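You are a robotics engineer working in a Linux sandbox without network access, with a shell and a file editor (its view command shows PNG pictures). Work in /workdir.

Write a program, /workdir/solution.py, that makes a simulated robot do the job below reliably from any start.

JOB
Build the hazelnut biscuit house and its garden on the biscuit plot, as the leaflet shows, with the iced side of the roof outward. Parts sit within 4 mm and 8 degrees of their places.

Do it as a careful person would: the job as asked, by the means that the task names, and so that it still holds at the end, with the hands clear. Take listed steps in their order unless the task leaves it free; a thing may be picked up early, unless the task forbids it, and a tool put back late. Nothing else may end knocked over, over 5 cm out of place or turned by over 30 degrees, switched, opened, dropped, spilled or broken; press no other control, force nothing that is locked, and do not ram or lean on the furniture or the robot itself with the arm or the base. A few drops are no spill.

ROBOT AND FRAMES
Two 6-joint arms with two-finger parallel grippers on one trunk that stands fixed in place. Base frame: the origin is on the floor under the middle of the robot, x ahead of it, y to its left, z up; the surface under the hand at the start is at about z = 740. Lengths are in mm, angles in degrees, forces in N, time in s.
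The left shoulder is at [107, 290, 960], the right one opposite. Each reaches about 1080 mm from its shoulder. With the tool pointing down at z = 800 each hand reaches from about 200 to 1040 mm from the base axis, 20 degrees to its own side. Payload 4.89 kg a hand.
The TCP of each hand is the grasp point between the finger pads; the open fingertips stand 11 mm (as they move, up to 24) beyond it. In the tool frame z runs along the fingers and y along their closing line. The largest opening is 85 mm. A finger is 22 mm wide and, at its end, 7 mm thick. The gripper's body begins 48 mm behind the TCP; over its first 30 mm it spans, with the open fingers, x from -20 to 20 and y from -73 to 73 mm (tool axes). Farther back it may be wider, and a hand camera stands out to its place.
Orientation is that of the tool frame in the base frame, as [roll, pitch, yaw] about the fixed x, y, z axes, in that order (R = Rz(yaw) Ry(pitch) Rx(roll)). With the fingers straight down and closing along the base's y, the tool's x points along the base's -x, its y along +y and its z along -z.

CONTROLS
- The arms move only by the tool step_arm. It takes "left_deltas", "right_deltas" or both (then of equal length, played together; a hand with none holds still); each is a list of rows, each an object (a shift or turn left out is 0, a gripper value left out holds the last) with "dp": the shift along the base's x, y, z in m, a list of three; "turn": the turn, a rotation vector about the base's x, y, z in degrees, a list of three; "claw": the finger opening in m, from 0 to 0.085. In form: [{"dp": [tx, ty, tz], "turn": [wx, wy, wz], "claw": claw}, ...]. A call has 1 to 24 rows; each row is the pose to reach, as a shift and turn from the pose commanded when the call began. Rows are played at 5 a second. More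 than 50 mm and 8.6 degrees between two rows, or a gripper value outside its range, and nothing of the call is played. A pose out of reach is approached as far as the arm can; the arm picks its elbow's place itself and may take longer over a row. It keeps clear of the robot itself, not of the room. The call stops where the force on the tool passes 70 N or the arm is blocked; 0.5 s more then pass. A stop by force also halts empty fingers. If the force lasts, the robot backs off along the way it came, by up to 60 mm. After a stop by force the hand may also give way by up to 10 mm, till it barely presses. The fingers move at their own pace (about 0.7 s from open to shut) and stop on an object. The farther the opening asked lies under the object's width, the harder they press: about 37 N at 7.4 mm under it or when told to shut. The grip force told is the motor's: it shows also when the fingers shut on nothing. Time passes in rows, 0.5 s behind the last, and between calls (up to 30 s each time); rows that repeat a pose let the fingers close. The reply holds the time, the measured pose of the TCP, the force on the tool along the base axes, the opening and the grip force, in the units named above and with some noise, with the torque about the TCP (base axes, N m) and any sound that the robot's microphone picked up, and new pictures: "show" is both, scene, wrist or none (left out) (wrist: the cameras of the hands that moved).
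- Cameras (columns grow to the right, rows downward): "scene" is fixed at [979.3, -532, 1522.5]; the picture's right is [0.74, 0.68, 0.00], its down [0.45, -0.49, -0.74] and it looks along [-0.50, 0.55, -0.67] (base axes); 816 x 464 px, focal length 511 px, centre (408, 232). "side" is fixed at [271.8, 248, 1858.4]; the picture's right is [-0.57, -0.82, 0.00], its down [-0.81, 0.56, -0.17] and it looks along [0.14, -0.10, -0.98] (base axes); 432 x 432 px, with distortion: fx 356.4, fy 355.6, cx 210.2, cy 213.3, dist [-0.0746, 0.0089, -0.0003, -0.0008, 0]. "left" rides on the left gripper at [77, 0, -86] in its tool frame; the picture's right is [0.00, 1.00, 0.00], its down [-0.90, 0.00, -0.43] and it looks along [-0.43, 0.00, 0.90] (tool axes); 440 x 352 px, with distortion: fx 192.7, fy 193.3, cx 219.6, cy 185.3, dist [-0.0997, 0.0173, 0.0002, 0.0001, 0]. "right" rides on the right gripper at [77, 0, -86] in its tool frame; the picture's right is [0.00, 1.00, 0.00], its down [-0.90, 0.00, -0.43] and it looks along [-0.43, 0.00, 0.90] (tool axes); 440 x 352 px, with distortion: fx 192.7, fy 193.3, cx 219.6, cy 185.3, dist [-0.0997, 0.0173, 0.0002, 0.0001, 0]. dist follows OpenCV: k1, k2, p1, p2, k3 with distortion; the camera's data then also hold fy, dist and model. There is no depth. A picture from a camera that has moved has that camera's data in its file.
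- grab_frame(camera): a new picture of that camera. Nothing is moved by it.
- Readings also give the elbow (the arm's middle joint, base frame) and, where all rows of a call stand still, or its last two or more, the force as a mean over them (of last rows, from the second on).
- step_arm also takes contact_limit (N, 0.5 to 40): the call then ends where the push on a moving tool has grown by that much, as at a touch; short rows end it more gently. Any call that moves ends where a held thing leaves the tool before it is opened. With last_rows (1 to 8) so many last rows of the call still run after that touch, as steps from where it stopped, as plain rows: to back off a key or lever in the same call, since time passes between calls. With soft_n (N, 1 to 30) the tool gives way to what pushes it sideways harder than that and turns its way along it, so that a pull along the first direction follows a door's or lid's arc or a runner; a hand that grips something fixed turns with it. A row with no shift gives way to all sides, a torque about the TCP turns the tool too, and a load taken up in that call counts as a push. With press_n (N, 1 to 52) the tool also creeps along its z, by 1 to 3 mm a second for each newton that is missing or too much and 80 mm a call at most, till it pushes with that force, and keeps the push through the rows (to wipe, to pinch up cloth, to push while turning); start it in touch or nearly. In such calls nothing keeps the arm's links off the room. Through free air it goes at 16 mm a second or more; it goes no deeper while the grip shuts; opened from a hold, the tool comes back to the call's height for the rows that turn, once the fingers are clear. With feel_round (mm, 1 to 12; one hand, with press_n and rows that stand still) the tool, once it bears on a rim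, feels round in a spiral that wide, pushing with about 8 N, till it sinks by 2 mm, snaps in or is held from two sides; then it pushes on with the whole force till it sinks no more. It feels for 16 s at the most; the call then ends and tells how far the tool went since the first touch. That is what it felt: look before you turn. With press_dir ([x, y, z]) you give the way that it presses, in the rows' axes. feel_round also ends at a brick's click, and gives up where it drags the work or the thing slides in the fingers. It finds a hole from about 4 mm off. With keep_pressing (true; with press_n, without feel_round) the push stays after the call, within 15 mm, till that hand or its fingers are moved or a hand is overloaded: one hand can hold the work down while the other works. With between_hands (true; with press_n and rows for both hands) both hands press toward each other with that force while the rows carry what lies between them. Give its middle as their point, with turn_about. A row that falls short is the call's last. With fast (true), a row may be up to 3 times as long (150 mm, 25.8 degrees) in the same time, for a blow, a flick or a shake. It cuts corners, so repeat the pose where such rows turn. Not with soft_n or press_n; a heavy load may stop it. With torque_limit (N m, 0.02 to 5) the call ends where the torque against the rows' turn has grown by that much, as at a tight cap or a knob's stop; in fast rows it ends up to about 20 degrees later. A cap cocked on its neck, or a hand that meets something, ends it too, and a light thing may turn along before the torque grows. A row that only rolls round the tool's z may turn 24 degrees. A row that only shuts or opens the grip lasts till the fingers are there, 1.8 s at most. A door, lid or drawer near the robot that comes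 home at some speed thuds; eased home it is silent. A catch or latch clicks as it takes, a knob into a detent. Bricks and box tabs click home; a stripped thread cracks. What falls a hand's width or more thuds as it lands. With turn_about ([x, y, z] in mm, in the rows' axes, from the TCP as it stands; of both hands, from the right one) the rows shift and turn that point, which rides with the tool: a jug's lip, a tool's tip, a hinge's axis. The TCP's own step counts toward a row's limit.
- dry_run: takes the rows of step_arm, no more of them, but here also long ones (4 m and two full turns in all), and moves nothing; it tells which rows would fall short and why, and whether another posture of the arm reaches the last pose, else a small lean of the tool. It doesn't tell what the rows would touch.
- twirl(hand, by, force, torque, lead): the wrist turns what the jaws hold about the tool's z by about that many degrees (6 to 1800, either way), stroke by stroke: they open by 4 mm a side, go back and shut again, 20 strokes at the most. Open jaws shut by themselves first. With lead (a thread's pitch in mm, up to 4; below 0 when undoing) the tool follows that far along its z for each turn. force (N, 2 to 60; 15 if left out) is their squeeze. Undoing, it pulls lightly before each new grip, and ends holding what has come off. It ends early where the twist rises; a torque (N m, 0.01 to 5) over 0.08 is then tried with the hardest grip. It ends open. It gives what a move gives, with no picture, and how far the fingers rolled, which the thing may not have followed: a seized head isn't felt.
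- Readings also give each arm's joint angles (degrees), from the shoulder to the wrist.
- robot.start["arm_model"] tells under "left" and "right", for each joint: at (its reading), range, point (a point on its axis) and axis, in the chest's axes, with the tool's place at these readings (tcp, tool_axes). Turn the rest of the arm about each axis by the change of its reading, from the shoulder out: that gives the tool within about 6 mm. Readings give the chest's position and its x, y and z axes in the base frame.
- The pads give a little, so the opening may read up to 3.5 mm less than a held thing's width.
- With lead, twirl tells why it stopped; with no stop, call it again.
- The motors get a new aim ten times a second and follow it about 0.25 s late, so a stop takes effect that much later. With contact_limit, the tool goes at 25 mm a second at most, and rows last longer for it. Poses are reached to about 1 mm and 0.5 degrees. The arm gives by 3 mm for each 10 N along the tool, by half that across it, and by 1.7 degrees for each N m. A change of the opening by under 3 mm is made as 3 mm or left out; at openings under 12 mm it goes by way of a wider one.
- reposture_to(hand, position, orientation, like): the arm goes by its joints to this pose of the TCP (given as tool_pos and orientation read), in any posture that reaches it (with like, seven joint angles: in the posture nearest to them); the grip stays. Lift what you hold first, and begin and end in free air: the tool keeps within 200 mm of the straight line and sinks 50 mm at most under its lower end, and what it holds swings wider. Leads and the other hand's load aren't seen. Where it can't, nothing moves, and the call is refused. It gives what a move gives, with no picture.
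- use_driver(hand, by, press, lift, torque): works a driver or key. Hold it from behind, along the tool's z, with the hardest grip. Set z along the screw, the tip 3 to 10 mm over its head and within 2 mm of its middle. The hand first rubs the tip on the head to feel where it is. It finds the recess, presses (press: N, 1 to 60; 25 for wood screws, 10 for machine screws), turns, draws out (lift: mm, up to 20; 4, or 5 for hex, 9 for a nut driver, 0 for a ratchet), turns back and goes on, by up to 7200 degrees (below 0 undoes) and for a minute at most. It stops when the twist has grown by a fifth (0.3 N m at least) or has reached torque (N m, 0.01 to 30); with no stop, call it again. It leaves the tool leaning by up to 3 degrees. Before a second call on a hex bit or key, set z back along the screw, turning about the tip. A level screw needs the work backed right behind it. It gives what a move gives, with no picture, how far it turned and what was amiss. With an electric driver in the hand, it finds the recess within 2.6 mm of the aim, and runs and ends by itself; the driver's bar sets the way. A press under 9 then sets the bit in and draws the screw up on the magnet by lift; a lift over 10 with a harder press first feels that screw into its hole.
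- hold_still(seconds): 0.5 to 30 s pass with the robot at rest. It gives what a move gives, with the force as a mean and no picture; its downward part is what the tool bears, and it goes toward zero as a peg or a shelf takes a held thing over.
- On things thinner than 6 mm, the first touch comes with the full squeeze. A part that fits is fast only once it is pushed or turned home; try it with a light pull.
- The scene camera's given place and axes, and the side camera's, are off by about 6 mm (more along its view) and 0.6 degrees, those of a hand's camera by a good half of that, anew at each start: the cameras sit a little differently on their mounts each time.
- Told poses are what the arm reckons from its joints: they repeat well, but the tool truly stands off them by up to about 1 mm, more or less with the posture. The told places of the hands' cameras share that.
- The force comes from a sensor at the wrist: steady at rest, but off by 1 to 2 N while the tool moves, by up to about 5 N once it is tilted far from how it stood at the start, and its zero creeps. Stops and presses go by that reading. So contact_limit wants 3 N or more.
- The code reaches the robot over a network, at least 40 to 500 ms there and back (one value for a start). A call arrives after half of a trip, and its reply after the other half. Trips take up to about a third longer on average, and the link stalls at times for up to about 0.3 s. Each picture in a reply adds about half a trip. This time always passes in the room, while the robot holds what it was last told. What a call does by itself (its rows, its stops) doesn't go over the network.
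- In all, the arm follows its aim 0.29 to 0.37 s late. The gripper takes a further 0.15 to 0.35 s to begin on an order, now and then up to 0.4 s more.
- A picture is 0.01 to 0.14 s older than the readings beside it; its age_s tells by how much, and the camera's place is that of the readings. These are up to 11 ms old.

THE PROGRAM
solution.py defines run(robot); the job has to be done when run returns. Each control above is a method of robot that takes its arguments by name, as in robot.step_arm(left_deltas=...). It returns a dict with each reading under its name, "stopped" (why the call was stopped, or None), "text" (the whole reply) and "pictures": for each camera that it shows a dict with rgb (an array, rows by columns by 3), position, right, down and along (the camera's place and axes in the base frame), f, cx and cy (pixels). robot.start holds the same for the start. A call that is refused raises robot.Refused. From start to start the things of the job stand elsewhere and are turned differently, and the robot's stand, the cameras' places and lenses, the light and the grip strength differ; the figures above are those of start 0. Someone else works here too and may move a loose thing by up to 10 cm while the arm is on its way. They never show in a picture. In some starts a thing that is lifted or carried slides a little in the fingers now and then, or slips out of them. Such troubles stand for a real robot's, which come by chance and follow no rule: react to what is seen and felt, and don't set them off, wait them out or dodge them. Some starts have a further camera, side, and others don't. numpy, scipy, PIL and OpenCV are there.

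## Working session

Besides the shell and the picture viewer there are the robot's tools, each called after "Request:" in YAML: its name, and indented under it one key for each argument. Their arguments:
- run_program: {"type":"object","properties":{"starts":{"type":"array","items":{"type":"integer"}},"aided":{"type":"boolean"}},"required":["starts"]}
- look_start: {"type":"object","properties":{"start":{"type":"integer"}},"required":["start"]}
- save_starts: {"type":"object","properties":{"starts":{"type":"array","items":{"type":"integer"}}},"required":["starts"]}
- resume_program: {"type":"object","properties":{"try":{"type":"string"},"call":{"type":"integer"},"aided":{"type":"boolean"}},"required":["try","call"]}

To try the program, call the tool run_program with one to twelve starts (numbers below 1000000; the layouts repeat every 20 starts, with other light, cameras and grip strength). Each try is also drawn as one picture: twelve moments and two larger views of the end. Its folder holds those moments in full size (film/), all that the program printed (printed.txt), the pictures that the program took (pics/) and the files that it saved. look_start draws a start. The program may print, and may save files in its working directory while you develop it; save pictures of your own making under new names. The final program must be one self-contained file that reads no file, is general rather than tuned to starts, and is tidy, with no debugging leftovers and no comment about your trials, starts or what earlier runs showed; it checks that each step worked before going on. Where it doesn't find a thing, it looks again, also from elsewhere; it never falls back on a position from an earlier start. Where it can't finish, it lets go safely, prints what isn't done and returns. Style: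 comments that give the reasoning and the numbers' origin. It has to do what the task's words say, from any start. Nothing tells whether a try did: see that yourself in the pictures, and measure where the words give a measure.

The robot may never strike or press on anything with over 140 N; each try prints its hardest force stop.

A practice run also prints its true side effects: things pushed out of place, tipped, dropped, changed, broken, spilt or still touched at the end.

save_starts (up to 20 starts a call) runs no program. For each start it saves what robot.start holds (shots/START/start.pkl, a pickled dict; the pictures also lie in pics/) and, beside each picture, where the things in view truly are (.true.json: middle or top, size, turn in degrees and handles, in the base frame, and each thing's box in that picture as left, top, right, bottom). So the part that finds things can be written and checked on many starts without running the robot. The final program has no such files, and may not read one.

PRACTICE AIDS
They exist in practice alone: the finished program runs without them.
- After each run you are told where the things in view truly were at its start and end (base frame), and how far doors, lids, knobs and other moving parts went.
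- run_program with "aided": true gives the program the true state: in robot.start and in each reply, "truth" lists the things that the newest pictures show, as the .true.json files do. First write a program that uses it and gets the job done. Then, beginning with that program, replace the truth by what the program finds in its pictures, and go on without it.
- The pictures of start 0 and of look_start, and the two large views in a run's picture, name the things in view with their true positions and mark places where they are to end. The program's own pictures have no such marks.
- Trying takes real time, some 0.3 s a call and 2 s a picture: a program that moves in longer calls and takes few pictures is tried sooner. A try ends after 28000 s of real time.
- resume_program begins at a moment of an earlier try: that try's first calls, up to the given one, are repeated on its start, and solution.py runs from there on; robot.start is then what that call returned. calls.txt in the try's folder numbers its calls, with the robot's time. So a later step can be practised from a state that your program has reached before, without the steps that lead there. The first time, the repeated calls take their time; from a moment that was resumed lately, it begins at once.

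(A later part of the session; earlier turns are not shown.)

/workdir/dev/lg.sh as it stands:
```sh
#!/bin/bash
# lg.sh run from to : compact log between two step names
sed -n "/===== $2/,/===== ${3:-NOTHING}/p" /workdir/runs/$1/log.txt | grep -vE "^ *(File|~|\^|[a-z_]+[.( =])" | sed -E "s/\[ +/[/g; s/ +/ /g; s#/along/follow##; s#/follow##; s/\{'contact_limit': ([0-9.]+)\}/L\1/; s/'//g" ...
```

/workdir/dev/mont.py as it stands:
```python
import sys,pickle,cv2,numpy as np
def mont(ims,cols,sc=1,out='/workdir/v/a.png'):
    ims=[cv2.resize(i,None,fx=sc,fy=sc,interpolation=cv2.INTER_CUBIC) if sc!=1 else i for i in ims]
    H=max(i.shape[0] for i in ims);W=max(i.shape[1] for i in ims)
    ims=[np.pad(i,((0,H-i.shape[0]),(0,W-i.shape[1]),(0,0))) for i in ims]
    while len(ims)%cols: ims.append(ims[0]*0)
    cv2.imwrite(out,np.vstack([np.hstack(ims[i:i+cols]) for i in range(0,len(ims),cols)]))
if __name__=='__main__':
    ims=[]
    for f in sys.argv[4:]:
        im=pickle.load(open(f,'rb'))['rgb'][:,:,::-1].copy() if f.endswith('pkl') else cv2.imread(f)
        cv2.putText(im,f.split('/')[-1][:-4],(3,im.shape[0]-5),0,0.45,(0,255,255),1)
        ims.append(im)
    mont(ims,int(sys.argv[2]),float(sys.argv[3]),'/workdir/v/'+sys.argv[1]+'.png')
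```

```bash
cd /workdir/dev/parts; cat 50_plan.py 60_scene.py
```

```text
# ----------------------------------------------------------------------------- keeping clear

def gripper_points(opening):
    """Points on the edges of the hand's boxes, about 9 mm apart."""
    points = []
    for least, most in gripper_boxes(opening):
        axes = [np.linspace(a, b, int((b - a) / 9) + 2) for a, b in zip(least, most)]
        lattice = grid(*axes)
        points.append(lattice[((lattice == least) | (lattice == most)).sum(1) >= 2])
    return np.vstack(points)


class Obstacles:
    """What stands on the table, for testing poses and for planning ways over it."""

    CELL = 3.0
    CORNER = np.array([0.0, -900.0])

    def __init__(self, bodies, table):
        self.bodies, self.table = bodies, table
        self.points = np.vstack([carry(b.pose, b.shape.points) for b in bodies])

    def clearance(self, tool, opening):
        """The least gap between the hand and anything else, up to 20 mm; below 0 they overlap."""
        boxes = gripper_boxes(opening)
        corners = carry(tool, np.vstack([grid(*zip(*corners)) for corners in boxes]))
        gap = min(20.0, corners[:, 2].min() - self.table)
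        local = carry(inverse(tool), self.points)
        local = local[(abs(local - (22, 0, -62)) < (100, 90, 108)).all(1)]
        if len(local):
            outside = np.maximum(boxes[:, :1] - local, local - boxes[:, 1:])
            gap = min(gap, (np.linalg.norm(np.maximum(outside, 0), axis=2) + np.minimum(outside.max(2), 0)).min())
        for body in self.bodies:
            if np.linalg.norm(body.centre - tool[:3, 3]) < body.shape.radius + 130:
                gap = min(gap, body.distance(corners).min())
        return float(gap)

    def arm_clear(self, links):
        low = links[links[:, 2] < self.points[:, 2].max() + 65]
        return not len(low) or (low[:, 2].min() > self.table + 70
                                and np.linalg.norm(low[:, None] - self.points[::3], axis=2).min() > 65)

    def cells(self, points):
        index = ((points[..., :2] - self.CORNER) / self.CELL).astype(int)
        return np.clip(index[..., 0], 0, 399), np.clip(index[..., 1], 0, 599)

    def heights(self, margin):
        """The height of the highest thing within a margin of each place."""
        heights = np.full((400, 600), self.table, np.float32)
        points = np.vstack([self.points] + [carry(b.pose, b.shape.core) for b in self.bodies])
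        for body in self.bodies:
            if body.shape.radius > 150:             # boards: their points lie too far apart to cover them
                top = carry(body.pose, np.c_[body.shape.loops[0], np.full(4, body.shape.high)] @ body.shape.axes.T)
                if np.ptp(top[:, 2]) < 5:
                    cv2.fillConvexPoly(heights, np.c_[self.cells(top)[::-1]].astype(np.int32), float(top[:, 2].max()))
        np.maximum.at(heights, self.cells(points), points[:, 2])
        size = 2 * round(margin / self.CELL) + 1
        return cv2.dilate(heights, cv2.getStructuringElement(cv2.MORPH_ELLIPSE, (size, size)))

    def over(self, stances, cloud, heights, gap):
        """The stances raised till a cloud of tool points clears the heights, climbing 1 in 1 at most."""
        poses = stance_poses(stances)
        points = cloud @ np.swapaxes(poses[:, :3, :3], 1, 2) + poses[:, None, :3, 3]
        need = stances[:, 2] + np.maximum((heights[self.cells(points)] + gap - points[..., 2]).max(1), 0)
        steps = np.diff(stances, axis=0)
        run = np.append(0, np.cumsum(np.linalg.norm(steps[:, :2], axis=1) + np.linalg.norm(steps[:, 3:], axis=1) / 2))
        raised = stances.copy()
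        raised[:, 2] = (need[None] - abs(run[:, None] - run[None])).max(1)
        return raised, points + (raised - stances)[:, None, :3]

    def free_way(self, start, goal, opening):
        """A way for an empty hand: straight, and 20 mm over everything."""
        count = int(np.linalg.norm(goal[:2] - start[:2]) / 8 + np.linalg.norm(goal[3:] - start[3:]) / 4) + 2
        raised, _ = self.over(np.linspace(start, goal, count), gripper_points(opening), self.heights(15), 20)
        return np.vstack([start, raised, goal])

    def low_way(self, hand, pose, safe):
        """A way for a hand with a part: short and low, over the boards and not over other parts.

        A part that slips out then only topples where it can be picked up again.  `safe` is
        the outline of the boards; the table ends soon beyond it on the robot's side.
        """
        start, goal = hand.stance(), hand.stance(pose)
        own = thinned(carry(hand.load.pose, hand.load.shape.points), 150)
        cloud, heights = np.vstack([own, gripper_points(hand.opening)]), self.heights(8)
        crowd = self.heights(24) > self.table + 32
        inside = np.zeros(heights.shape, np.uint8)
        cv2.fillConvexPoly(inside, cv2.convexHull(np.c_[self.cells(safe)[::-1]].astype(np.int32)), 1)
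        hazard = 2.0 * crowd + 4 * np.exp(-cv2.distanceTransform(inside, cv2.DIST_L2, 3) * self.CELL / 25)

        def way(corners, turning, count):
            run = np.append(0, np.cumsum(np.linalg.norm(np.diff(corners, axis=0), axis=1) + 1e-3))
            share = np.linspace(0, 1, count)
            turned = np.clip((share - turning[0]) / (turning[1] - turning[0]), 0, 1)
            stances = start + turned[:, None] * (goal - start)
            stances[:, :2] = np.array([np.interp(share * run[-1], run, c) for c in corners.T]).T
            stances[1:-1, 2] = self.table
            return self.over(stances, cloud, heights, 15)

        def cost(choice):
            stances, points = way(*choice, 36)
            steps, points = np.diff(stances, axis=0), points[1:, :len(own)]
            time = np.maximum(np.linalg.norm(steps[:, :3], axis=1), 4 * np.linalg.norm(steps[:, 3:], axis=1))
            risk = 1 + (points[..., 2].min(1) - self.table) / 40 + hazard[self.cells(points)].mean(1)
            return time @ risk + (stances[0, 2] - start[2] + stances[-1, 2] - goal[2]) * risk.max()

        lane = unit(stance_poses(start)[0, :2, 0])
        lane *= np.sign(lane @ (goal - start)[:2])
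        exits = [start[:2] + lane * length for length in (0, 70, 140, 210)]
        entries = [goal[:2]] + [goal[:2] + offset for radius in (80, 170) for offset in ring(0, 0, radius, 8)]
        ways = [np.array([start[:2], a, b, goal[:2]]) for a in exits for b in entries]
        ways = sorted(ways, key=lambda corners: cost((corners, (0.3, 0.9))))[:7] + ways[:1]
        for choice in sorted(itertools.product(ways, [(0, 1), (0.3, 0.9), (0.2, 0.6), (0.5, 1), (0, 0.4)]), key=cost):
            stances = way(*choice, 140)[0]
            if hand.strain(*stance_poses(stances[::10])) < 6:
                return np.vstack([start, stances, goal])
        raise Trouble("there is no way within reach")


# ----------------------------------------------------------------------------- grasps

SHUT_TIP = fingertip(7)


class Grasp:
    """A hold on a part: `pose` is the tool's pose in the part's frame."""

    def __init__(self, pose, width, merit):
        self.pose, self.width, self.merit = pose, width, merit


def from_top(level, offset=0.0, lean=0.0):
    """The tool pose that pinches a standing part by its faces, with the tips at a level."""
    return shift(offset, 0, level) @ turn(y=lean) @ DOWN @ shift(z=-SHUT_TIP)


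# Levels of the fingertips on each part, the deepest and so the firmest first.
TIP_LEVELS = {"wall": (28, 35, 42), "doorway gable": (80, 87, 94), "window gable": (80, 87, 94),
              "door": (12, 19, 26), "foot": (8, 15), "crown": (49, 52), "fence": (6, 12), "post": (12, 20),
              "chimney": (88, 95, 102)}
WIDTHS = {"post": 12.0, "roll": 12.0, "chimney": 18.0}


def placing_grasps(kind, shallow):
    """The holds by which a part can be put in its place."""
    width = WIDTHS.get(kind, 7.0)
    if kind == "roll":                              # the tips must stay over the roof's edges
        return [Grasp(turn(y=-90) @ from_top(-4), width, 0)]
    if kind == "roof":                              # only one face is iced, so the camera's side is a choice
        return [Grasp(from_top(48.5 - (16 if shallow else 30)) @ turn(z=flip), width, 0) for flip in (0, 180)]
    return [Grasp(from_top(level, 0, lean), width, -rank - abs(lean) / 6)
            for rank, level in enumerate(TIP_LEVELS[kind])
            for lean in ((0, -12, 12, -22, 22) if kind == "door" else (0, -12, 12))]


def symmetries(body):
    """The turns that leave a part as it was."""
    if body.kind == "roof":
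        return [np.eye(4), turn(y=180)]
    if body.kind == "roll":                         # of its many, those two that have its x upmost
        up = body.pose[2, :3]
        upright = turn(z=np.degrees(np.arctan2(-up[1], -up[0])))
        return [upright, upright @ turn(180)]
    return [turn(z=angle) for angle in range(0, 360, {"post": 45, "chimney": 90}.get(body.kind, 180))]


# ----------------------------------------------------------------------------- the leaflet's steps

class Step:
    """A part's place on the plot, and how it gets there.

    It goes in along `way_out`, first touching `entry` mm from `release`, where it is let go.
    """

    def __init__(self, name, kind, place, entry=9.0, way_out=(0, 0, 1), release=None):
        self.name, self.kind, self.place, self.entry = name, kind, place, entry
        self.way_out = unit(np.array(way_out, float))
        self.release = place if release is None else release


def roof_step(name, side, last):
    """A roof panel lies on the gables' 45 degree edges, its iced face (+y) outward.

    The last one has no room for a finger under its top edge.  It is set on the pegs with
    that edge 16 mm up (10.5 degrees about the gables' eave corners) and then let down.
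    """
    place = shift(side * 35.5, 15, 84.5) @ turn(z=-90 * side) @ turn(45) @ shift(y=3.5)
    tipped = place @ shift(0, -3.5, -39.1) @ turn(-10.5) @ shift(0, 3.5, 40.3)
    return Step(name, "roof", place, 6.0 if last else 12.0, (side, 0, 1), tipped if last else None)


LENGTHWISE = turn(z=90)
STEPS = [
    Step("left wall", "wall", shift(-48, 15) @ LENGTHWISE), Step("right wall", "wall", shift(48, 15) @ LENGTHWISE),
    Step("doorway gable", "doorway gable", shift(0, -31), 65), Step("window gable", "window gable", shift(0, 61), 65),
    Step("door", "door", shift(-20, -51) @ LENGTHWISE),
    roof_step("left roof panel", -1, False), roof_step("right roof panel", 1, True),
    Step("ridge roll", "roll", shift(0, 15, 126) @ turn(90), 0, release=shift(0, 15, 129) @ turn(90)),
    Step("chimney", "chimney", shift(32, 100)),
    Step("left fir foot", "foot", shift(-112, 60)), Step("right fir foot", "foot", shift(112, 60)),
    Step("left fir crown", "crown", shift(-112, 60) @ LENGTHWISE, 46),
    Step("right fir crown", "crown", shift(112, 60) @ LENGTHWISE, 46),
    Step("left side fence", "fence", shift(-132, -35) @ LENGTHWISE),
    Step("right side fence", "fence", shift(132, -35) @ LENGTHWISE),
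    Step("left front fence", "fence", shift(-85, -100)), Step("right front fence", "fence", shift(85, -100)),
    Step("left gate post", "post", shift(-26, -100)), Step("right gate post", "post", shift(26, -100))]


# ----------------------------------------------------------------------------- the table as it is believed to be

TABLE = 740.0
RACK_FLOOR = TABLE + 8
PLOT_TOP = TABLE + 20                       # board and biscuit are 10 mm each


def levelled(pose, height):
    return shift(*pose[:2, 3], height) @ turn(z=np.degrees(np.arctan2(pose[1, 0], pose[0, 0])))


class Scene:
    """The plot with what is built on it, the racks, and the parts still to be used."""

    def __init__(self):
        self.plot = None
        self.built = {}                     # step: the part's pose in the plot's frame
        self.racks = [None] * len(RACKS)
        self.packed = [[part(kind, pose) for kind, pose in parts] for parts, _ in RACKS]   # in the racks' frames
        self.loose = []                     # parts that are in no rack and in no place

    def ground(self):
        return [Body("plot", BISCUIT, self.plot), Body("board", BOARD, self.plot)]

    def house(self):
        return [part(step.kind, self.plot @ pose) for step, pose in self.built.items()]

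    def stock(self, index):
        return [body.at(self.racks[index] @ body.pose) for body in self.packed[index]]

    def wood(self, index):
        return [Body("rack", shape, self.racks[index]) for shape in RACKS[index][1]]

    def spares(self):
        found = [index for index, pose in enumerate(self.racks) if pose is not None]
        return [body for index in found for body in self.stock(index)] + self.loose

    def bodies(self, without=()):
        found = [index for index, pose in enumerate(self.racks) if pose is not None]
        bodies = self.spares() + [body for index in found for body in self.wood(index)]
        if self.plot is not None:
            bodies += self.ground() + self.house()
        return [a for a in bodies if not any(a.shape is b.shape and np.allclose(a.pose, b.pose) for b in without)]

    def obstacles(self, without=()):
        return Obstacles(self.bodies(without), TABLE)

    def rack_of(self, body):
        """The index of the rack that holds a spare part and its entry there, or (None, None)."""
        for index, pose in enumerate(self.racks):
            for entry in self.packed[index] if pose is not None else []:
                if entry.kind == body.kind and np.allclose(pose @ entry.pose, body.pose):
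                    return index, entry
        return None, None

    def take(self, body):
        index, entry = self.rack_of(body)
        if entry is not None:
            self.packed[index].remove(entry)
        elif body in self.loose:
            self.loose.remove(body)

    def boards(self):
        """The corners of the plot and the racks."""
        boards = self.ground()[1:] + [self.wood(index)[0] for index in range(len(RACKS))]
        return np.vstack([carry(b.pose, np.c_[b.shape.loops[0], np.zeros(4)]) for b in boards])


def icing(views, roof, others):
    """Above 0 if a roof panel's +y face is the iced one, below 0 if not, 0 if neither face is seen.

    The wavy lines cover a fifth to a third of the iced face; the other has only a few specks.
    """
    evidence = 0.0
    for side in (1, -1):
        flat = grid(span(60, 1.5), span(42, 1.5))
        flat = flat[SHAPES["roof"].outline_distance(flat) < -4]
        points = carry(roof.pose, np.c_[flat[:, 0], np.full(len(flat), 3.6 * side), flat[:, 1]])
        light = []
        for view in views:
            sight = points - view.pose[:3, 3]
            depth, pixels = np.linalg.norm(sight, axis=1), view.project(points)
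            seen = (unit(sight) @ roof.pose[:3, 1] * side < -0.25) & (lookup(view.clear, pixels) > 0.9)
            for lift in (0, 5):             # with a margin, lest a neighbour's edge count as icing
                rays = unit(sight - (0, 0, lift))
                seen &= first_hits(others, view.pose[:3, 3], rays)[0] > depth
            light.append(lookup(view.hues()[2], pixels[seen]))
        light = np.concatenate(light)
        if len(light) > 500:
            evidence += side * np.clip(np.mean(light > np.percentile(light, 25) + 0.5) - 0.1, -0.1, 0.15)
    return evidence
```

```bash
cd /workdir/dev/parts; cat 70_build.py; cat ../dv.py; cat ../show.py
```

```text
# ----------------------------------------------------------------------------- building

CLAWS = {"post": (9.0,), "roll": (10.0, 9.5, 9.0, 8.5), "chimney": (15.5, 14.5, 13.5)}
GAPE = 14.0                                 # how much wider than a part the jaws come down on it


class Builder:
    def __init__(self, robot):
        readings = dict(robot.start)
        self.robot, self.scene = robot, Scene()
        self.hands = [Hand(robot, side, readings) for side in ("right", "left")]

    # ------------------------------------------------------------------------- getting about

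    def travel(self, hand, pose, claw=None):
        """Takes an empty hand to a pose, over everything that is in the way."""
        obstacles = self.scene.obstacles()
        way = obstacles.free_way(hand.stance(), hand.stance(pose), max(hand.opening, claw or 0))
        hand.along(way, 200, claw)

    def park(self, hand):
        pose = stance_poses([350, 430 * hand.sign, TABLE + 360, 0, 0, 0])[0]
        if np.linalg.norm(between(hand.pose, pose)[0]) > 20:
            self.travel(hand, pose, 85)

    def other(self, hand):
        return self.hands[hand is self.hands[0]]

    def usable(self, hand, pose, opening, obstacles, gap):
        joints = hand.solve(pose)
        return (joints is not None and obstacles.clearance(pose, opening) >= gap
                and obstacles.arm_clear(hand.links(joints)))

    def views(self, hand, poses, claw=None):
        """Pictures from those of the poses that the hand can take, each raised if need be."""
        self.park(self.other(hand))
        obstacles, views = self.scene.obstacles(), []
        for pose in poses:
            for lift in (0, 15, 30, 50, 80):
                if self.usable(hand, moved(pose, (0, 0, lift)), claw or hand.opening, obstacles, 12):
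                    self.travel(hand, moved(pose, (0, 0, lift)), claw)
                    views.append(hand.view())
                    break
        return views

    # ------------------------------------------------------------------------- getting to know the table

    def survey(self):
        scene = self.scene
        views = [hand.view(self.robot.start["pictures"][hand.side]) for hand in self.hands]
        scene.plot, support = locate(views, [Body("plot", BISCUIT, np.eye(4))], plot_pattern(), PLOT_TOP)
        for index, parts in enumerate(scene.packed):
            scene.racks[index], support = locate(views, parts, parts_pattern(parts), RACK_FLOOR)
        for hand in self.hands[::-1]:
            self.calibrate(hand)
            self.survey_rack(hand, self.hands.index(hand))

    def calibrate(self, hand):
        """Finds how the camera sits on a hand, from views of the plot at several headings and leans."""
        scene = self.scene
        poses = [viewpoint(scene.plot[:3, 3], *pose) for pose in (
            (270, -90, (0, 0)), (260, -45, (-20, 0)), (260, 0, (0, -20)), (210, 0, (0, 0)),
            (260, 45, (20, 0)), (270, 90, (0, 0)))]
        views = self.views(hand, poses)
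        plot = scene.ground()[:1]
        fit = Fit(views, plot, scene.bodies(plot), scene.plot)
        fit.refine((9, 9, 0, 0, 0, 5), (8, 5, 3, 2, 1.5), mount=(4, 4, 4, 0.6, 0.6, 0.6))
        if len(views) < 3 or fit.support < 0.7:
            raise Trouble("the plot is not clearly seen")
        hand.mount = hand.mount @ nudge(fit.step[6:])
        scene.plot = levelled(fit.pose, PLOT_TOP)

    def survey_rack(self, hand, index):
        scene = self.scene
        rack = scene.racks[index]
        across = rack[:3, 1] * np.sign(rack[1, 1])
        poses = [viewpoint(carry(rack, (0, 0, 40)), 250, 0, lean * across[:2]) for lean in (-26, 26)]
        views = self.views(hand, poses)
        stock = scene.stock(index)
        fit = Fit(views, stock, scene.bodies(stock), rack)
        fit.search(span(12, 2), span(12, 2), [0], [0], [0], span(3, 1)).refine((3, 3, 1.5, 0, 0, 1))
        if fit.support < 0.35:
            raise Trouble("a rack is not clearly seen")
        scene.racks[index] = levelled(fit.change() @ rack, RACK_FLOOR)
        for entry, roof in zip(scene.packed[index], scene.stock(index)):
            if roof.kind == "roof":
                whiter = icing(views, roof, scene.bodies([roof]))
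                if abs(whiter) < 0.05:
                    raise Trouble("the roof's iced side is not seen")
                if whiter < 0:
                    entry.pose = entry.pose @ turn(z=180)

    def inspect(self, hand, body, tool, claw):
        """The fit of a part to two pictures, taken to either side of a tool pose that would grip it."""
        side = 1 if carry(inverse(tool), hand.pose[:3, 3])[1] > 0 else -1
        views = self.views(hand, [tool @ shift(-35, 45 * k, -60) for k in (side, -side)], claw)
        fit = Fit(views, [body], self.scene.bodies([body]))
        if body.kind in ("post", "chimney"):
            fit.search(span(5, 1), span(5, 1), [0], [0], [0], [0])
        else:
            fit.search(span(6, 1), span(4, 1), [0], span(3, 3), [0], span(2, 2))
        return fit.refine((3, 3, 2, 3, 1, 2))

    # ------------------------------------------------------------------------- one part

    def choose(self, step):
        """The best hand, spare part and grasp for a step: (hand, part, tool at the pick, tool at the place)."""
        scene, options = self.scene, []
        target = part(step.kind, scene.plot @ step.release)
        at_place = scene.obstacles()
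        for grasp in placing_grasps(step.kind, step.release is not step.place):
            for place in (target.pose @ flip @ grasp.pose for flip in symmetries(target)):
                room = min(at_place.clearance(place, grasp.width + slack) for slack in (0, 7))
                for hand in self.hands:
                    if place[2, 2] > -0.5 or room < 0 or not self.usable(hand, place, grasp.width, at_place, 0):
                        continue
                    eye = carry(inverse(scene.plot) @ place, (90, 0, 0))
                    merit = (grasp.merit + min(room, 4) - np.linalg.norm(eye[:2]) / 100
                             - hand.strain(place, moved(place, (0, 0, step.entry + 40))))
                    if np.isfinite(merit):
                        options.append((merit, hand, grasp, place))
        choices = []
        for body in (b for b in scene.spares() if b.kind == step.kind):
            at_pick = scene.obstacles([body])
            for merit, hand, grasp, place in options:
                for pick in (body.pose @ flip @ grasp.pose for flip in symmetries(body)):
                    room = at_pick.clearance(pick, grasp.width + GAPE) if pick[2, 2] < -0.5 else -1
                    if room < 0.5 or not self.usable(hand, pick, grasp.width + GAPE, at_pick, 0):
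                        continue
                    way = hand.stance(place) - hand.stance(pick)
                    effort = (np.linalg.norm(way[:2]) + 3 * abs(way[5]) - hand.sign * pick[1, 3]) / 200
                    choices.append((merit + min(room, 4) - effort - hand.strain(pick), hand, body, grasp, pick, place))
        if not choices:
            raise Trouble("no hold fits")
        return max(choices, key=lambda choice: choice[0])[1:]

    def pick(self, hand, body, grasp, pick):
        scene, gape = self.scene, grasp.width + GAPE
        fit = self.inspect(hand, body, pick, gape)
        if fit.support < 0.3:
            raise Trouble(f"the {body.kind} is not where it was")
        seen, pick = body.at(fit.pose), fit.change() @ pick
        held = carry(inverse(pick) @ seen.pose, body.shape.points)
        self.travel(hand, pick @ shift(z=held[:, 2].min() - SHUT_TIP - 8), gape)
        if not hand.feel(pick, 20, 5):
            hand.straight(hand.pose @ shift(z=-40))
            raise Trouble(f"the fingers met something on their way to the {body.kind}")
        for claw in CLAWS.get(body.kind, (3.0,)):
            hand.fingers(claw)
            if hand.squeeze > 2:
                break
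        if not grasp.width - 4.5 < hand.opening < grasp.width + 1.5:
            hand.fingers(gape)
            hand.straight(hand.pose @ shift(z=-40))
            raise Trouble(f"the {body.kind} was not gripped")
        # The pads square the part up; only within their plane does it stay as it stood.
        meant = inverse(pick) @ seen.pose
        by, spin = between(meant, inverse(hand.pose) @ seen.pose)
        hand.load = part(body.kind, moved(meant, by * (1, 0, 1), spin * (0, 1, 0)))
        hand.least_width = hand.opening - 1.5
        scene.take(body)

    def bring(self, hand, pose):
        hand.along(self.scene.obstacles().low_way(hand, pose, self.scene.boards()), 120)

    def aim(self, hand, step, target):
        """Measures the plot and the held part in one picture; gives the tool pose that puts it in place."""
        scene, view = self.scene, hand.view()
        plot, load = scene.ground()[:1], hand.load.at(hand.pose @ hand.load.pose)
        fit = Fit([view], plot, scene.bodies(plot) + [load], scene.plot)
        fit.refine((3, 3, 1, 0.15, 0.15, 1), (5, 3, 2, 1.5))
        if fit.support < 0.6:
            raise Trouble("the plot is not where it was")
        scene.plot = levelled(fit.pose, PLOT_TOP)
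        held = Fit([view], [load], scene.bodies(), hand.pose)
        held.search([0], span(1, 0.5), np.arange(-2, 14.0), [0], [0], [0]).refine((0.7, 0.5, 2, 0.4, 0.7, 0.4), (2, 1.5))
        if held.support > 0.4 and held.seen > 8:
            hand.load.pose = inverse(hand.pose) @ held.pose
        return fit.pose @ target @ inverse(hand.load.pose)

    def insert(self, hand, step, goal):
        """Lowers the held part into its place; where it lands on a rim, it tries a little to the side."""
        out = self.scene.plot[:3, :3] @ step.way_out
        across, along = goal[:3, 1], unit(np.cross(goal[:3, 1], out))
        for a, b in [(0, 0), (0.7, 0), (-0.7, 0), (0, 1.2), (0, -1.2), (1.4, 0), (-1.4, 0), (0.9, 1.2), (-0.9, -1.2),
                     (0.9, -1.2), (-0.9, 1.2)]:
            aim = moved(goal, a * across + b * along)
            hand.straight(moved(aim, out * (step.entry + 3)), speed=40)
            hand.feel(moved(aim, -out * 1.0), 8, 4)
            left = (hand.pose - goal)[:3, 3] @ out
            if 2 < left < step.entry - 4:
                hand.feel(moved(aim, -out * 1.0), 8, 8)
                left = (hand.pose - goal)[:3, 3] @ out
            if left < max(2, min(6, step.entry - 4)):
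                return
        raise Trouble(f"the {step.name} does not go in")

    def let_go(self, hand, width):
        depth = SHUT_TIP - carry(hand.load.pose, hand.load.shape.points)[:, 2].min()
        hand.fingers(width + 7)
        hand.straight(hand.pose @ shift(z=-depth - 12), speed=40)

    def build(self, step):
        scene = self.scene
        hand, body, grasp, pick, place = self.choose(step)
        target = inverse(scene.plot) @ place @ inverse(grasp.pose)
        self.pick(hand, body, grasp, pick)
        out = scene.plot[:3, :3] @ step.way_out
        hover = moved(scene.plot @ target @ inverse(hand.load.pose), out * (step.entry + 16))
        self.bring(hand, hover)
        goal = self.aim(hand, step, target)
        self.insert(hand, step, goal)
        tool = hand.pose
        self.let_go(hand, grasp.width)
        scene.built[step] = step.place
        fit = self.inspect(hand, scene.house()[-1], tool, grasp.width + GAPE)
        return fit


def run(robot):
    builder = Builder(robot)
    builder.survey()
    for step in STEPS:
        builder.build(step)
    for hand in builder.hands:
        builder.park(hand)
import sys,glob,pickle,json,time
import numpy as np, cv2
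np.set_printoptions(precision=2,suppress=True,linewidth=170)
_src=''.join(open(f).read() for f in sorted(glob.glob('/workdir/dev/parts/*.py')))
exec(compile(_src,'/workdir/dev/all.py','exec'))
open('/workdir/dev/all.py','w').write(_src)
sys.path.insert(0,'/workdir/dev')
from mont import mont
def L(f): return pickle.load(open(f if f.startswith('/') else '/workdir/runs/'+f+'.pkl','rb'))
def toolpose(r,h): return frame(r[h+'_tool_pos'],Rotation.from_euler('xyz',r[h+'_orientation'],degrees=True).as_matrix())
def oldview(f,mounts=None):
    p=L(f); r=p['reading']
    h=min(('left','right'),key=lambda h:np.linalg.norm(carry(toolpose(r,h),[77,0,-86])-p['position']))
    v=View(p,np.eye(4) if mounts is None else mounts[h],[(toolpose(r,h),r[h+'_gripper_width'])]); v.hand=h; v.reading=r; v.truth=p.get('truth')
    return v
def canvas(v,sc=3,mask=False):
    im=np.clip(v.rgb,0,255).astype(np.uint8)[:,:,::-1].copy()
    if mask: im[v.clear<.5,0]=140
    return cv2.resize(im,None,fx=sc,fy=sc,interpolation=cv2.INTER_CUBIC)
def dots(im,uv,sc=3,col=(255,0,0),r=1):
    for u in uv:
        if abs(u).max()<2000: cv2.circle(im,tuple(int(x) for x in np.round(((u+.5)*sc-.5)*16)),r*16,col,-1,cv2.LINE_AA,4)
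def wire(im,v,b,others=(),sc=3,col=(255,0,0)):
    P=carry(b.pose,b.shape.points); o=v.pose[:3,3]; d=P-o; n=np.linalg.norm(d,axis=1)
    dep,_=first_hits([b]+[x for x in others if x is not b],o,d/n[:,None])
    dots(im,v.project(P[dep>n-2]),sc,col)
def rect(v,T,ur,vr,S=5,g=10):
    a,b=np.meshgrid(np.arange(ur[0],ur[1],1/S),np.arange(vr[1],vr[0],-1/S))
    m=v.project(carry(T,np.stack([a,b,0*a],-1))).astype(np.float32)
    im=cv2.remap(np.clip(v.rgb,0,255).astype(np.uint8)[:,:,::-1],m,None,cv2.INTER_LANCZOS4)
    if g:
        ov=im.copy()
        for x in range(int(np.ceil(ur[0]/g))*g,ur[1],g): cv2.line(ov,(int((x-ur[0])*S),0),(int((x-ur[0])*S),im.shape[0]),(255,0,0),1)
        for y in range(int(np.ceil(vr[0]/g))*g,vr[1],g): cv2.line(ov,(0,int((vr[1]-y)*S)),(im.shape[1],int((vr[1]-y)*S)),(255,0,0),1)
        im=cv2.addWeighted(im,.7,ov,.3,0)
        for x in range(int(np.ceil(ur[0]/(2*g)))*2*g,ur[1],2*g): cv2.putText(im,str(x),(int((x-ur[0])*S)+2,12),0,.4,(0,0,255))
        for y in range(int(np.ceil(vr[0]/(2*g)))*2*g,vr[1],2*g): cv2.putText(im,str(y),(2,int((vr[1]-y)*S)-2),0,.4,(0,0,255))
    return im
def truthframes(truth):
    g=lambda n:sorted([np.array(t['centre']) for t in truth if t['name']==n],key=lambda c:c[0])
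    w=g('biscuit wall')[0];gw=g('window gable')[0]
    ya=np.degrees(np.arctan2(gw[1]-w[1],gw[0]-w[0])); ca=(w+gw)/2
    cr=g('fir tree crown'); po=g('gate post')
    cc=(cr[0]+cr[1])/2
    d=cc-po[0]; yb=np.degrees(np.arctan2(d[1],d[0])-np.arctan2(-80,255))
    pl=[t for t in truth if t['name']=='biscuit plot'][0]
    return shift(*pl['centre'][:2],760)@turn(z=pl['yaw']),shift(ca[0],ca[1],748)@turn(z=ya),shift(cc[0],cc[1],748)@turn(z=yb)@shift(-127.5)
def truthof(s): return json.load(open(glob.glob(f'/workdir/shots/{s%20}/pics/*scene.true.json')[0]))['things']
def rackparts(A,B):
    S=lambda x,y,z: shift(x,y,z)@turn(z=-90)
    a=[('wall',S(-127.5,0,9)),('wall',S(-76.5,0,9)),('roof',S(-25.5,0,48.5)),('roof',S(25.5,0,48.5)),('doorway gable',S(76.5,0,0)),('window gable',S(127.5,0,0)),('chimney',S(97,-102,9))]
    b=[('roll',shift(-127.5,-32,16)@turn(90)),('door',S(-76.5,-35,9)),('post',S(-127.5,80,9)),('post',S(-76.5,80,9))]+[(k,S(x,y,z)) for k,x,z in (('fence',-25.5,9),('fence',25.5,9),('foot',76.5,9),('crown',127.5,0)) for y in (-50,50)]
    return [part(k,A@T) for k,T in a],[part(k,B@T) for k,T in b]
def pixrays(v,step=1):
    H,W=v.rgb.shape[:2]; uv=grid(np.arange(0,H,step),np.arange(0,W,step))[:,::-1]
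    K=np.array([[v.focal[0],0,v.middle[0]],[0,v.focal[1],v.middle[1]],[0,0,1]])
    n=cv2.undistortPointsIter(np.ascontiguousarray(uv).reshape(-1,1,2),K,v.distortion,None,None,(3,30,1e-9)).reshape(-1,2)
    return unit(np.c_[n,np.ones(len(n))])@v.pose[:3,:3].T,(len(range(0,H,step)),len(range(0,W,step)))
class Ev:
    """recorded pictures of a run with the builder's state"""
    def __init__(s,run):
        d=pickle.load(open(glob.glob(f'/workdir/runs/{run}/events.pkl')[0],'rb')); s.ev=d['events']; s.start=d['start']
    def view(s,i,mount=None):
        e=s.ev[i]; p=dict(e['picture']); p['rgb']=cv2.imdecode(np.frombuffer(p['rgb'],np.uint8),1); h=e['cam']; r=e['readings']
        if h not in('left','right'): return View(p)
        k=int(h=='left')
        v=View(p,e['state']['mounts'][k] if mount is None else mount,[(toolpose(r,h),r[h+'_gripper_width'])],e['state']['tints'][k]); v.tool=toolpose(r,h); v.hand=h
        ld=e['state']['loads'][k]; v.load=ld and part(ld[0],v.tool@ld[1]); v.truth=e['truth']; v.e=e
        return v
    def scene(s,i):
        st=s.ev[i]['state']; sc=Scene(); sc.plot=st['plot']; sc.racks=list(st['racks'])
        sc.built={[x for x in STEPS if x.name==k][0]:v for k,v in st['built'].items()}
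        sc.packed=[[part(*x) for x in p] for p in st['packed']]; sc.loose=[part(*x) for x in st['loose']]
        return sc
    def draw(s,i,sc=2,wires=True,mask=False):
        v=s.view(i); im=canvas(v,sc,mask); bs=s.scene(i).bodies()+([v.load] if getattr(v,'load',None) else [])
        if wires:
            for b in bs:
                if b.kind not in('rack','board'): wire(im,v,b,bs,sc,(255,0,0))
        cv2.putText(im,f"{i} {s.ev[i]['step']} {s.ev[i]['by'][-3:-1]}",(5,18),0,.55,(0,0,255),2)
        return im
def sheet(ims,cols,name):
    h=max(i.shape[0] for i in ims); w=max(i.shape[1] for i in ims); rows=(len(ims)+cols-1)//cols
    out=np.zeros((rows*h,cols*w,3),np.uint8)
    for k,i in enumerate(ims): out[k//cols*h:k//cols*h+i.shape[0],k%cols*w:k%cols*w+i.shape[1]]=i
    cv2.imwrite(f'/workdir/v/{name}.png',out)
def put(h,pose,w):
    j=np.zeros(7); j[h.real]=h.solve(pose)
    h.readings.update({h.side+'_tool_pos':pose[:3,3],h.side+'_orientation':Rotation.from_matrix(pose[:3,:3]).as_euler('xyz',degrees=True),h.side+'_gripper_width':w,h.side+'_joint angles':j})
class Fake:
    def __init__(s,start): s.start=start
def builder(E,i):
    b=Builder(Fake(E.start)); b.scene=E.scene(i); b.hands[0].readings.update(E.ev[i]['readings']); st=E.ev[i]['state']
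    for h,m,t,l in zip(b.hands,st['mounts'],st['tints'],st['loads']): h.mount=m; h.tint=t; h.load=l and part(*l)
    return b
# show.py run cols scale wires(0/1) i j k ...
from dv import *
E=Ev(sys.argv[1]); sheet([E.draw(int(i),int(sys.argv[3]),int(sys.argv[4])) for i in sys.argv[5:]],int(sys.argv[2]),'a')
```

View /workdir/start0/pics/000_scene.png

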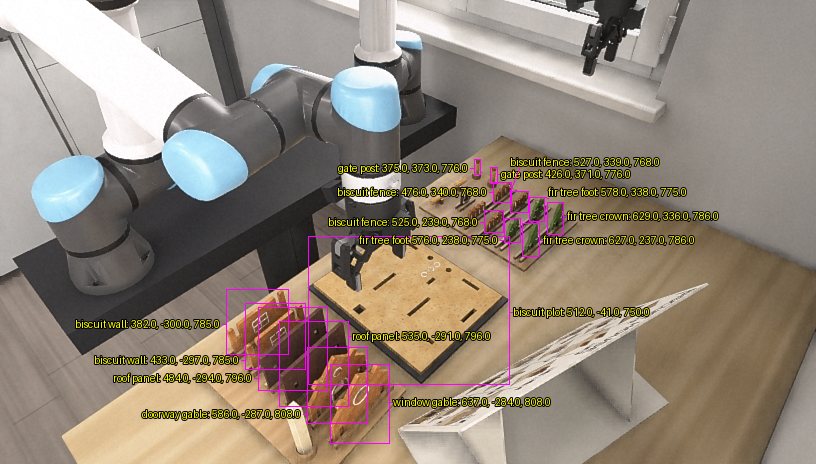

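```bash
cd /workdir/dev; rm -f extra.py; ls ../runs/011_start0 ../runs/011_start0/film | head -40; ./lg.sh 011_start0 "left wall" "right wall"; ./lg.sh 011_start0 "left roof"
```

```text
../runs/011_start0:
calls.txt
events.pkl
film
film.png
log.txt
pics
printed.txt
solution.py

../runs/011_start0/film:
00_0s.png
01_20s.png
02_33s.png
03_54s.png
04_74s.png
05_92s.png
06_103s.png
07_125s.png
08_158s.png
09_192s.png
10_214s.png
11_238s.png
 61.4 ===== left wall
 61.4 #35 r travel 17 dp [-195.33 -42.94 -39.3 ] -> [429.5 -331.3 870.2] [-179.8 0.4 93.4] F [0.4 0.8 0.1] w 20.7 0.1 
 67.6 #36 picture 16 right pick/inspect/views/view
 67.6 #37 r travel 5 dp [-89.85 -5.49 -0.7 ] -> [339.4 -337.1 868.6] [179.6 0. 93.9] F [0. 0.6 -0.8] w 20.7 0.1 
 69.4 #38 picture 17 right pick/inspect/views/view
 69.4 fit [build, pick] wall 1 step [0.19 -0.43 -0.18 -0.35 0.19 -0.09] sup 0.95 seen 142
 69.4 #39 r travel 5 dp [42.98 37.65 -14.28] -> [382.3 -299.3 854.7] [-179.5 -0.1 93.3] F [0.4 0.7 -0.1] w 20.7 0.1 
 71.2 #40 r pick/feel 12 dp [-0.2 -0.02 -45.38] L5 -> [383. -299.4 809. ] [-179.8 -0.5 93.8] F [-0.4 0.6 0. ] w 20.7 0.2 
 74.3 #41 r pick/fingers 2 dp [0. 0. 0.] -> [382.9 -299.3 809. ] [-179.8 -0.4 93.8] F [-0.4 0.7 0.2] w 6.8 14.8 
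 75.8 #42 r bring 19 dp [176.21 243.51 28.18] -> [558.7 -55.6 837.1] [-180. -0.2 89. ] F [-0.4 0.3 -0.8] w 6.8 14.8 
 80.4 #43 picture 18 right run/build/aim/view
 80.4 fit [run, build] plot 1 step [-0.16 0.39 0.23 -0.03 0.09 0.01] sup 0.88 seen 348
 80.4 fit [run, build] wall 1 step [-0.41 -0.19 1.79 -0. -0.1 0.03] sup 0.92 seen 51
 80.4 #44 r straight 3 dp [0.67 -0.21 -10.83] -> [559.6 -55.6 826.9] [-180. -0.2 89. ] F [0. 1. -0.1] w 6.8 14.6 
 81.9 #45 r insert/feel 9 dp [-0.23 -0.21 -13.63] L4 -> [559.6 -55.8 813. ] [-179.9 -0.2 89.5] F [-0.6 0.8 -0.4] w 6.8 14.6 
 84.3 #46 r let_go/fingers 2 dp [0. 0. 0.] -> [559.6 -55.8 813. ] [-180. -0.2 89.5] F [-0.2 0.7 -0.3] w 13.9 0.1 
 85.8 #47 r straight 8 dp [-0. -0.17 47.87] -> [559.5 -56.1 860.4] [-180. -0.2 89.5] F [0.3 0.2 -0.4] w 13.9 0.0 
 88.1 #48 r travel 5 dp [-45.1 -34.52 12.56] -> [514.2 -91. 873.4] [-180. -0.2 89.5] F [0.2 0.5 -0.2] w 20.7 0.1 
 89.8 #49 picture 19 right build/inspect/views/view
 89.8 #50 r travel 5 dp [90.2 -0.4 -0.6] -> [604.5 -91.5 872.5] [-179.9 -0.2 89.5] F [1.1 0.7 -0.2] w 20.7 0.0 
 91.5 #51 picture 20 right build/inspect/views/view
 91.5 fit [run, build] wall 1 step [-0.25 0.1 -0.95 0.19 -0.17 0.1 ] sup 0.96 seen 188
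 91.5 ===== right wall
```

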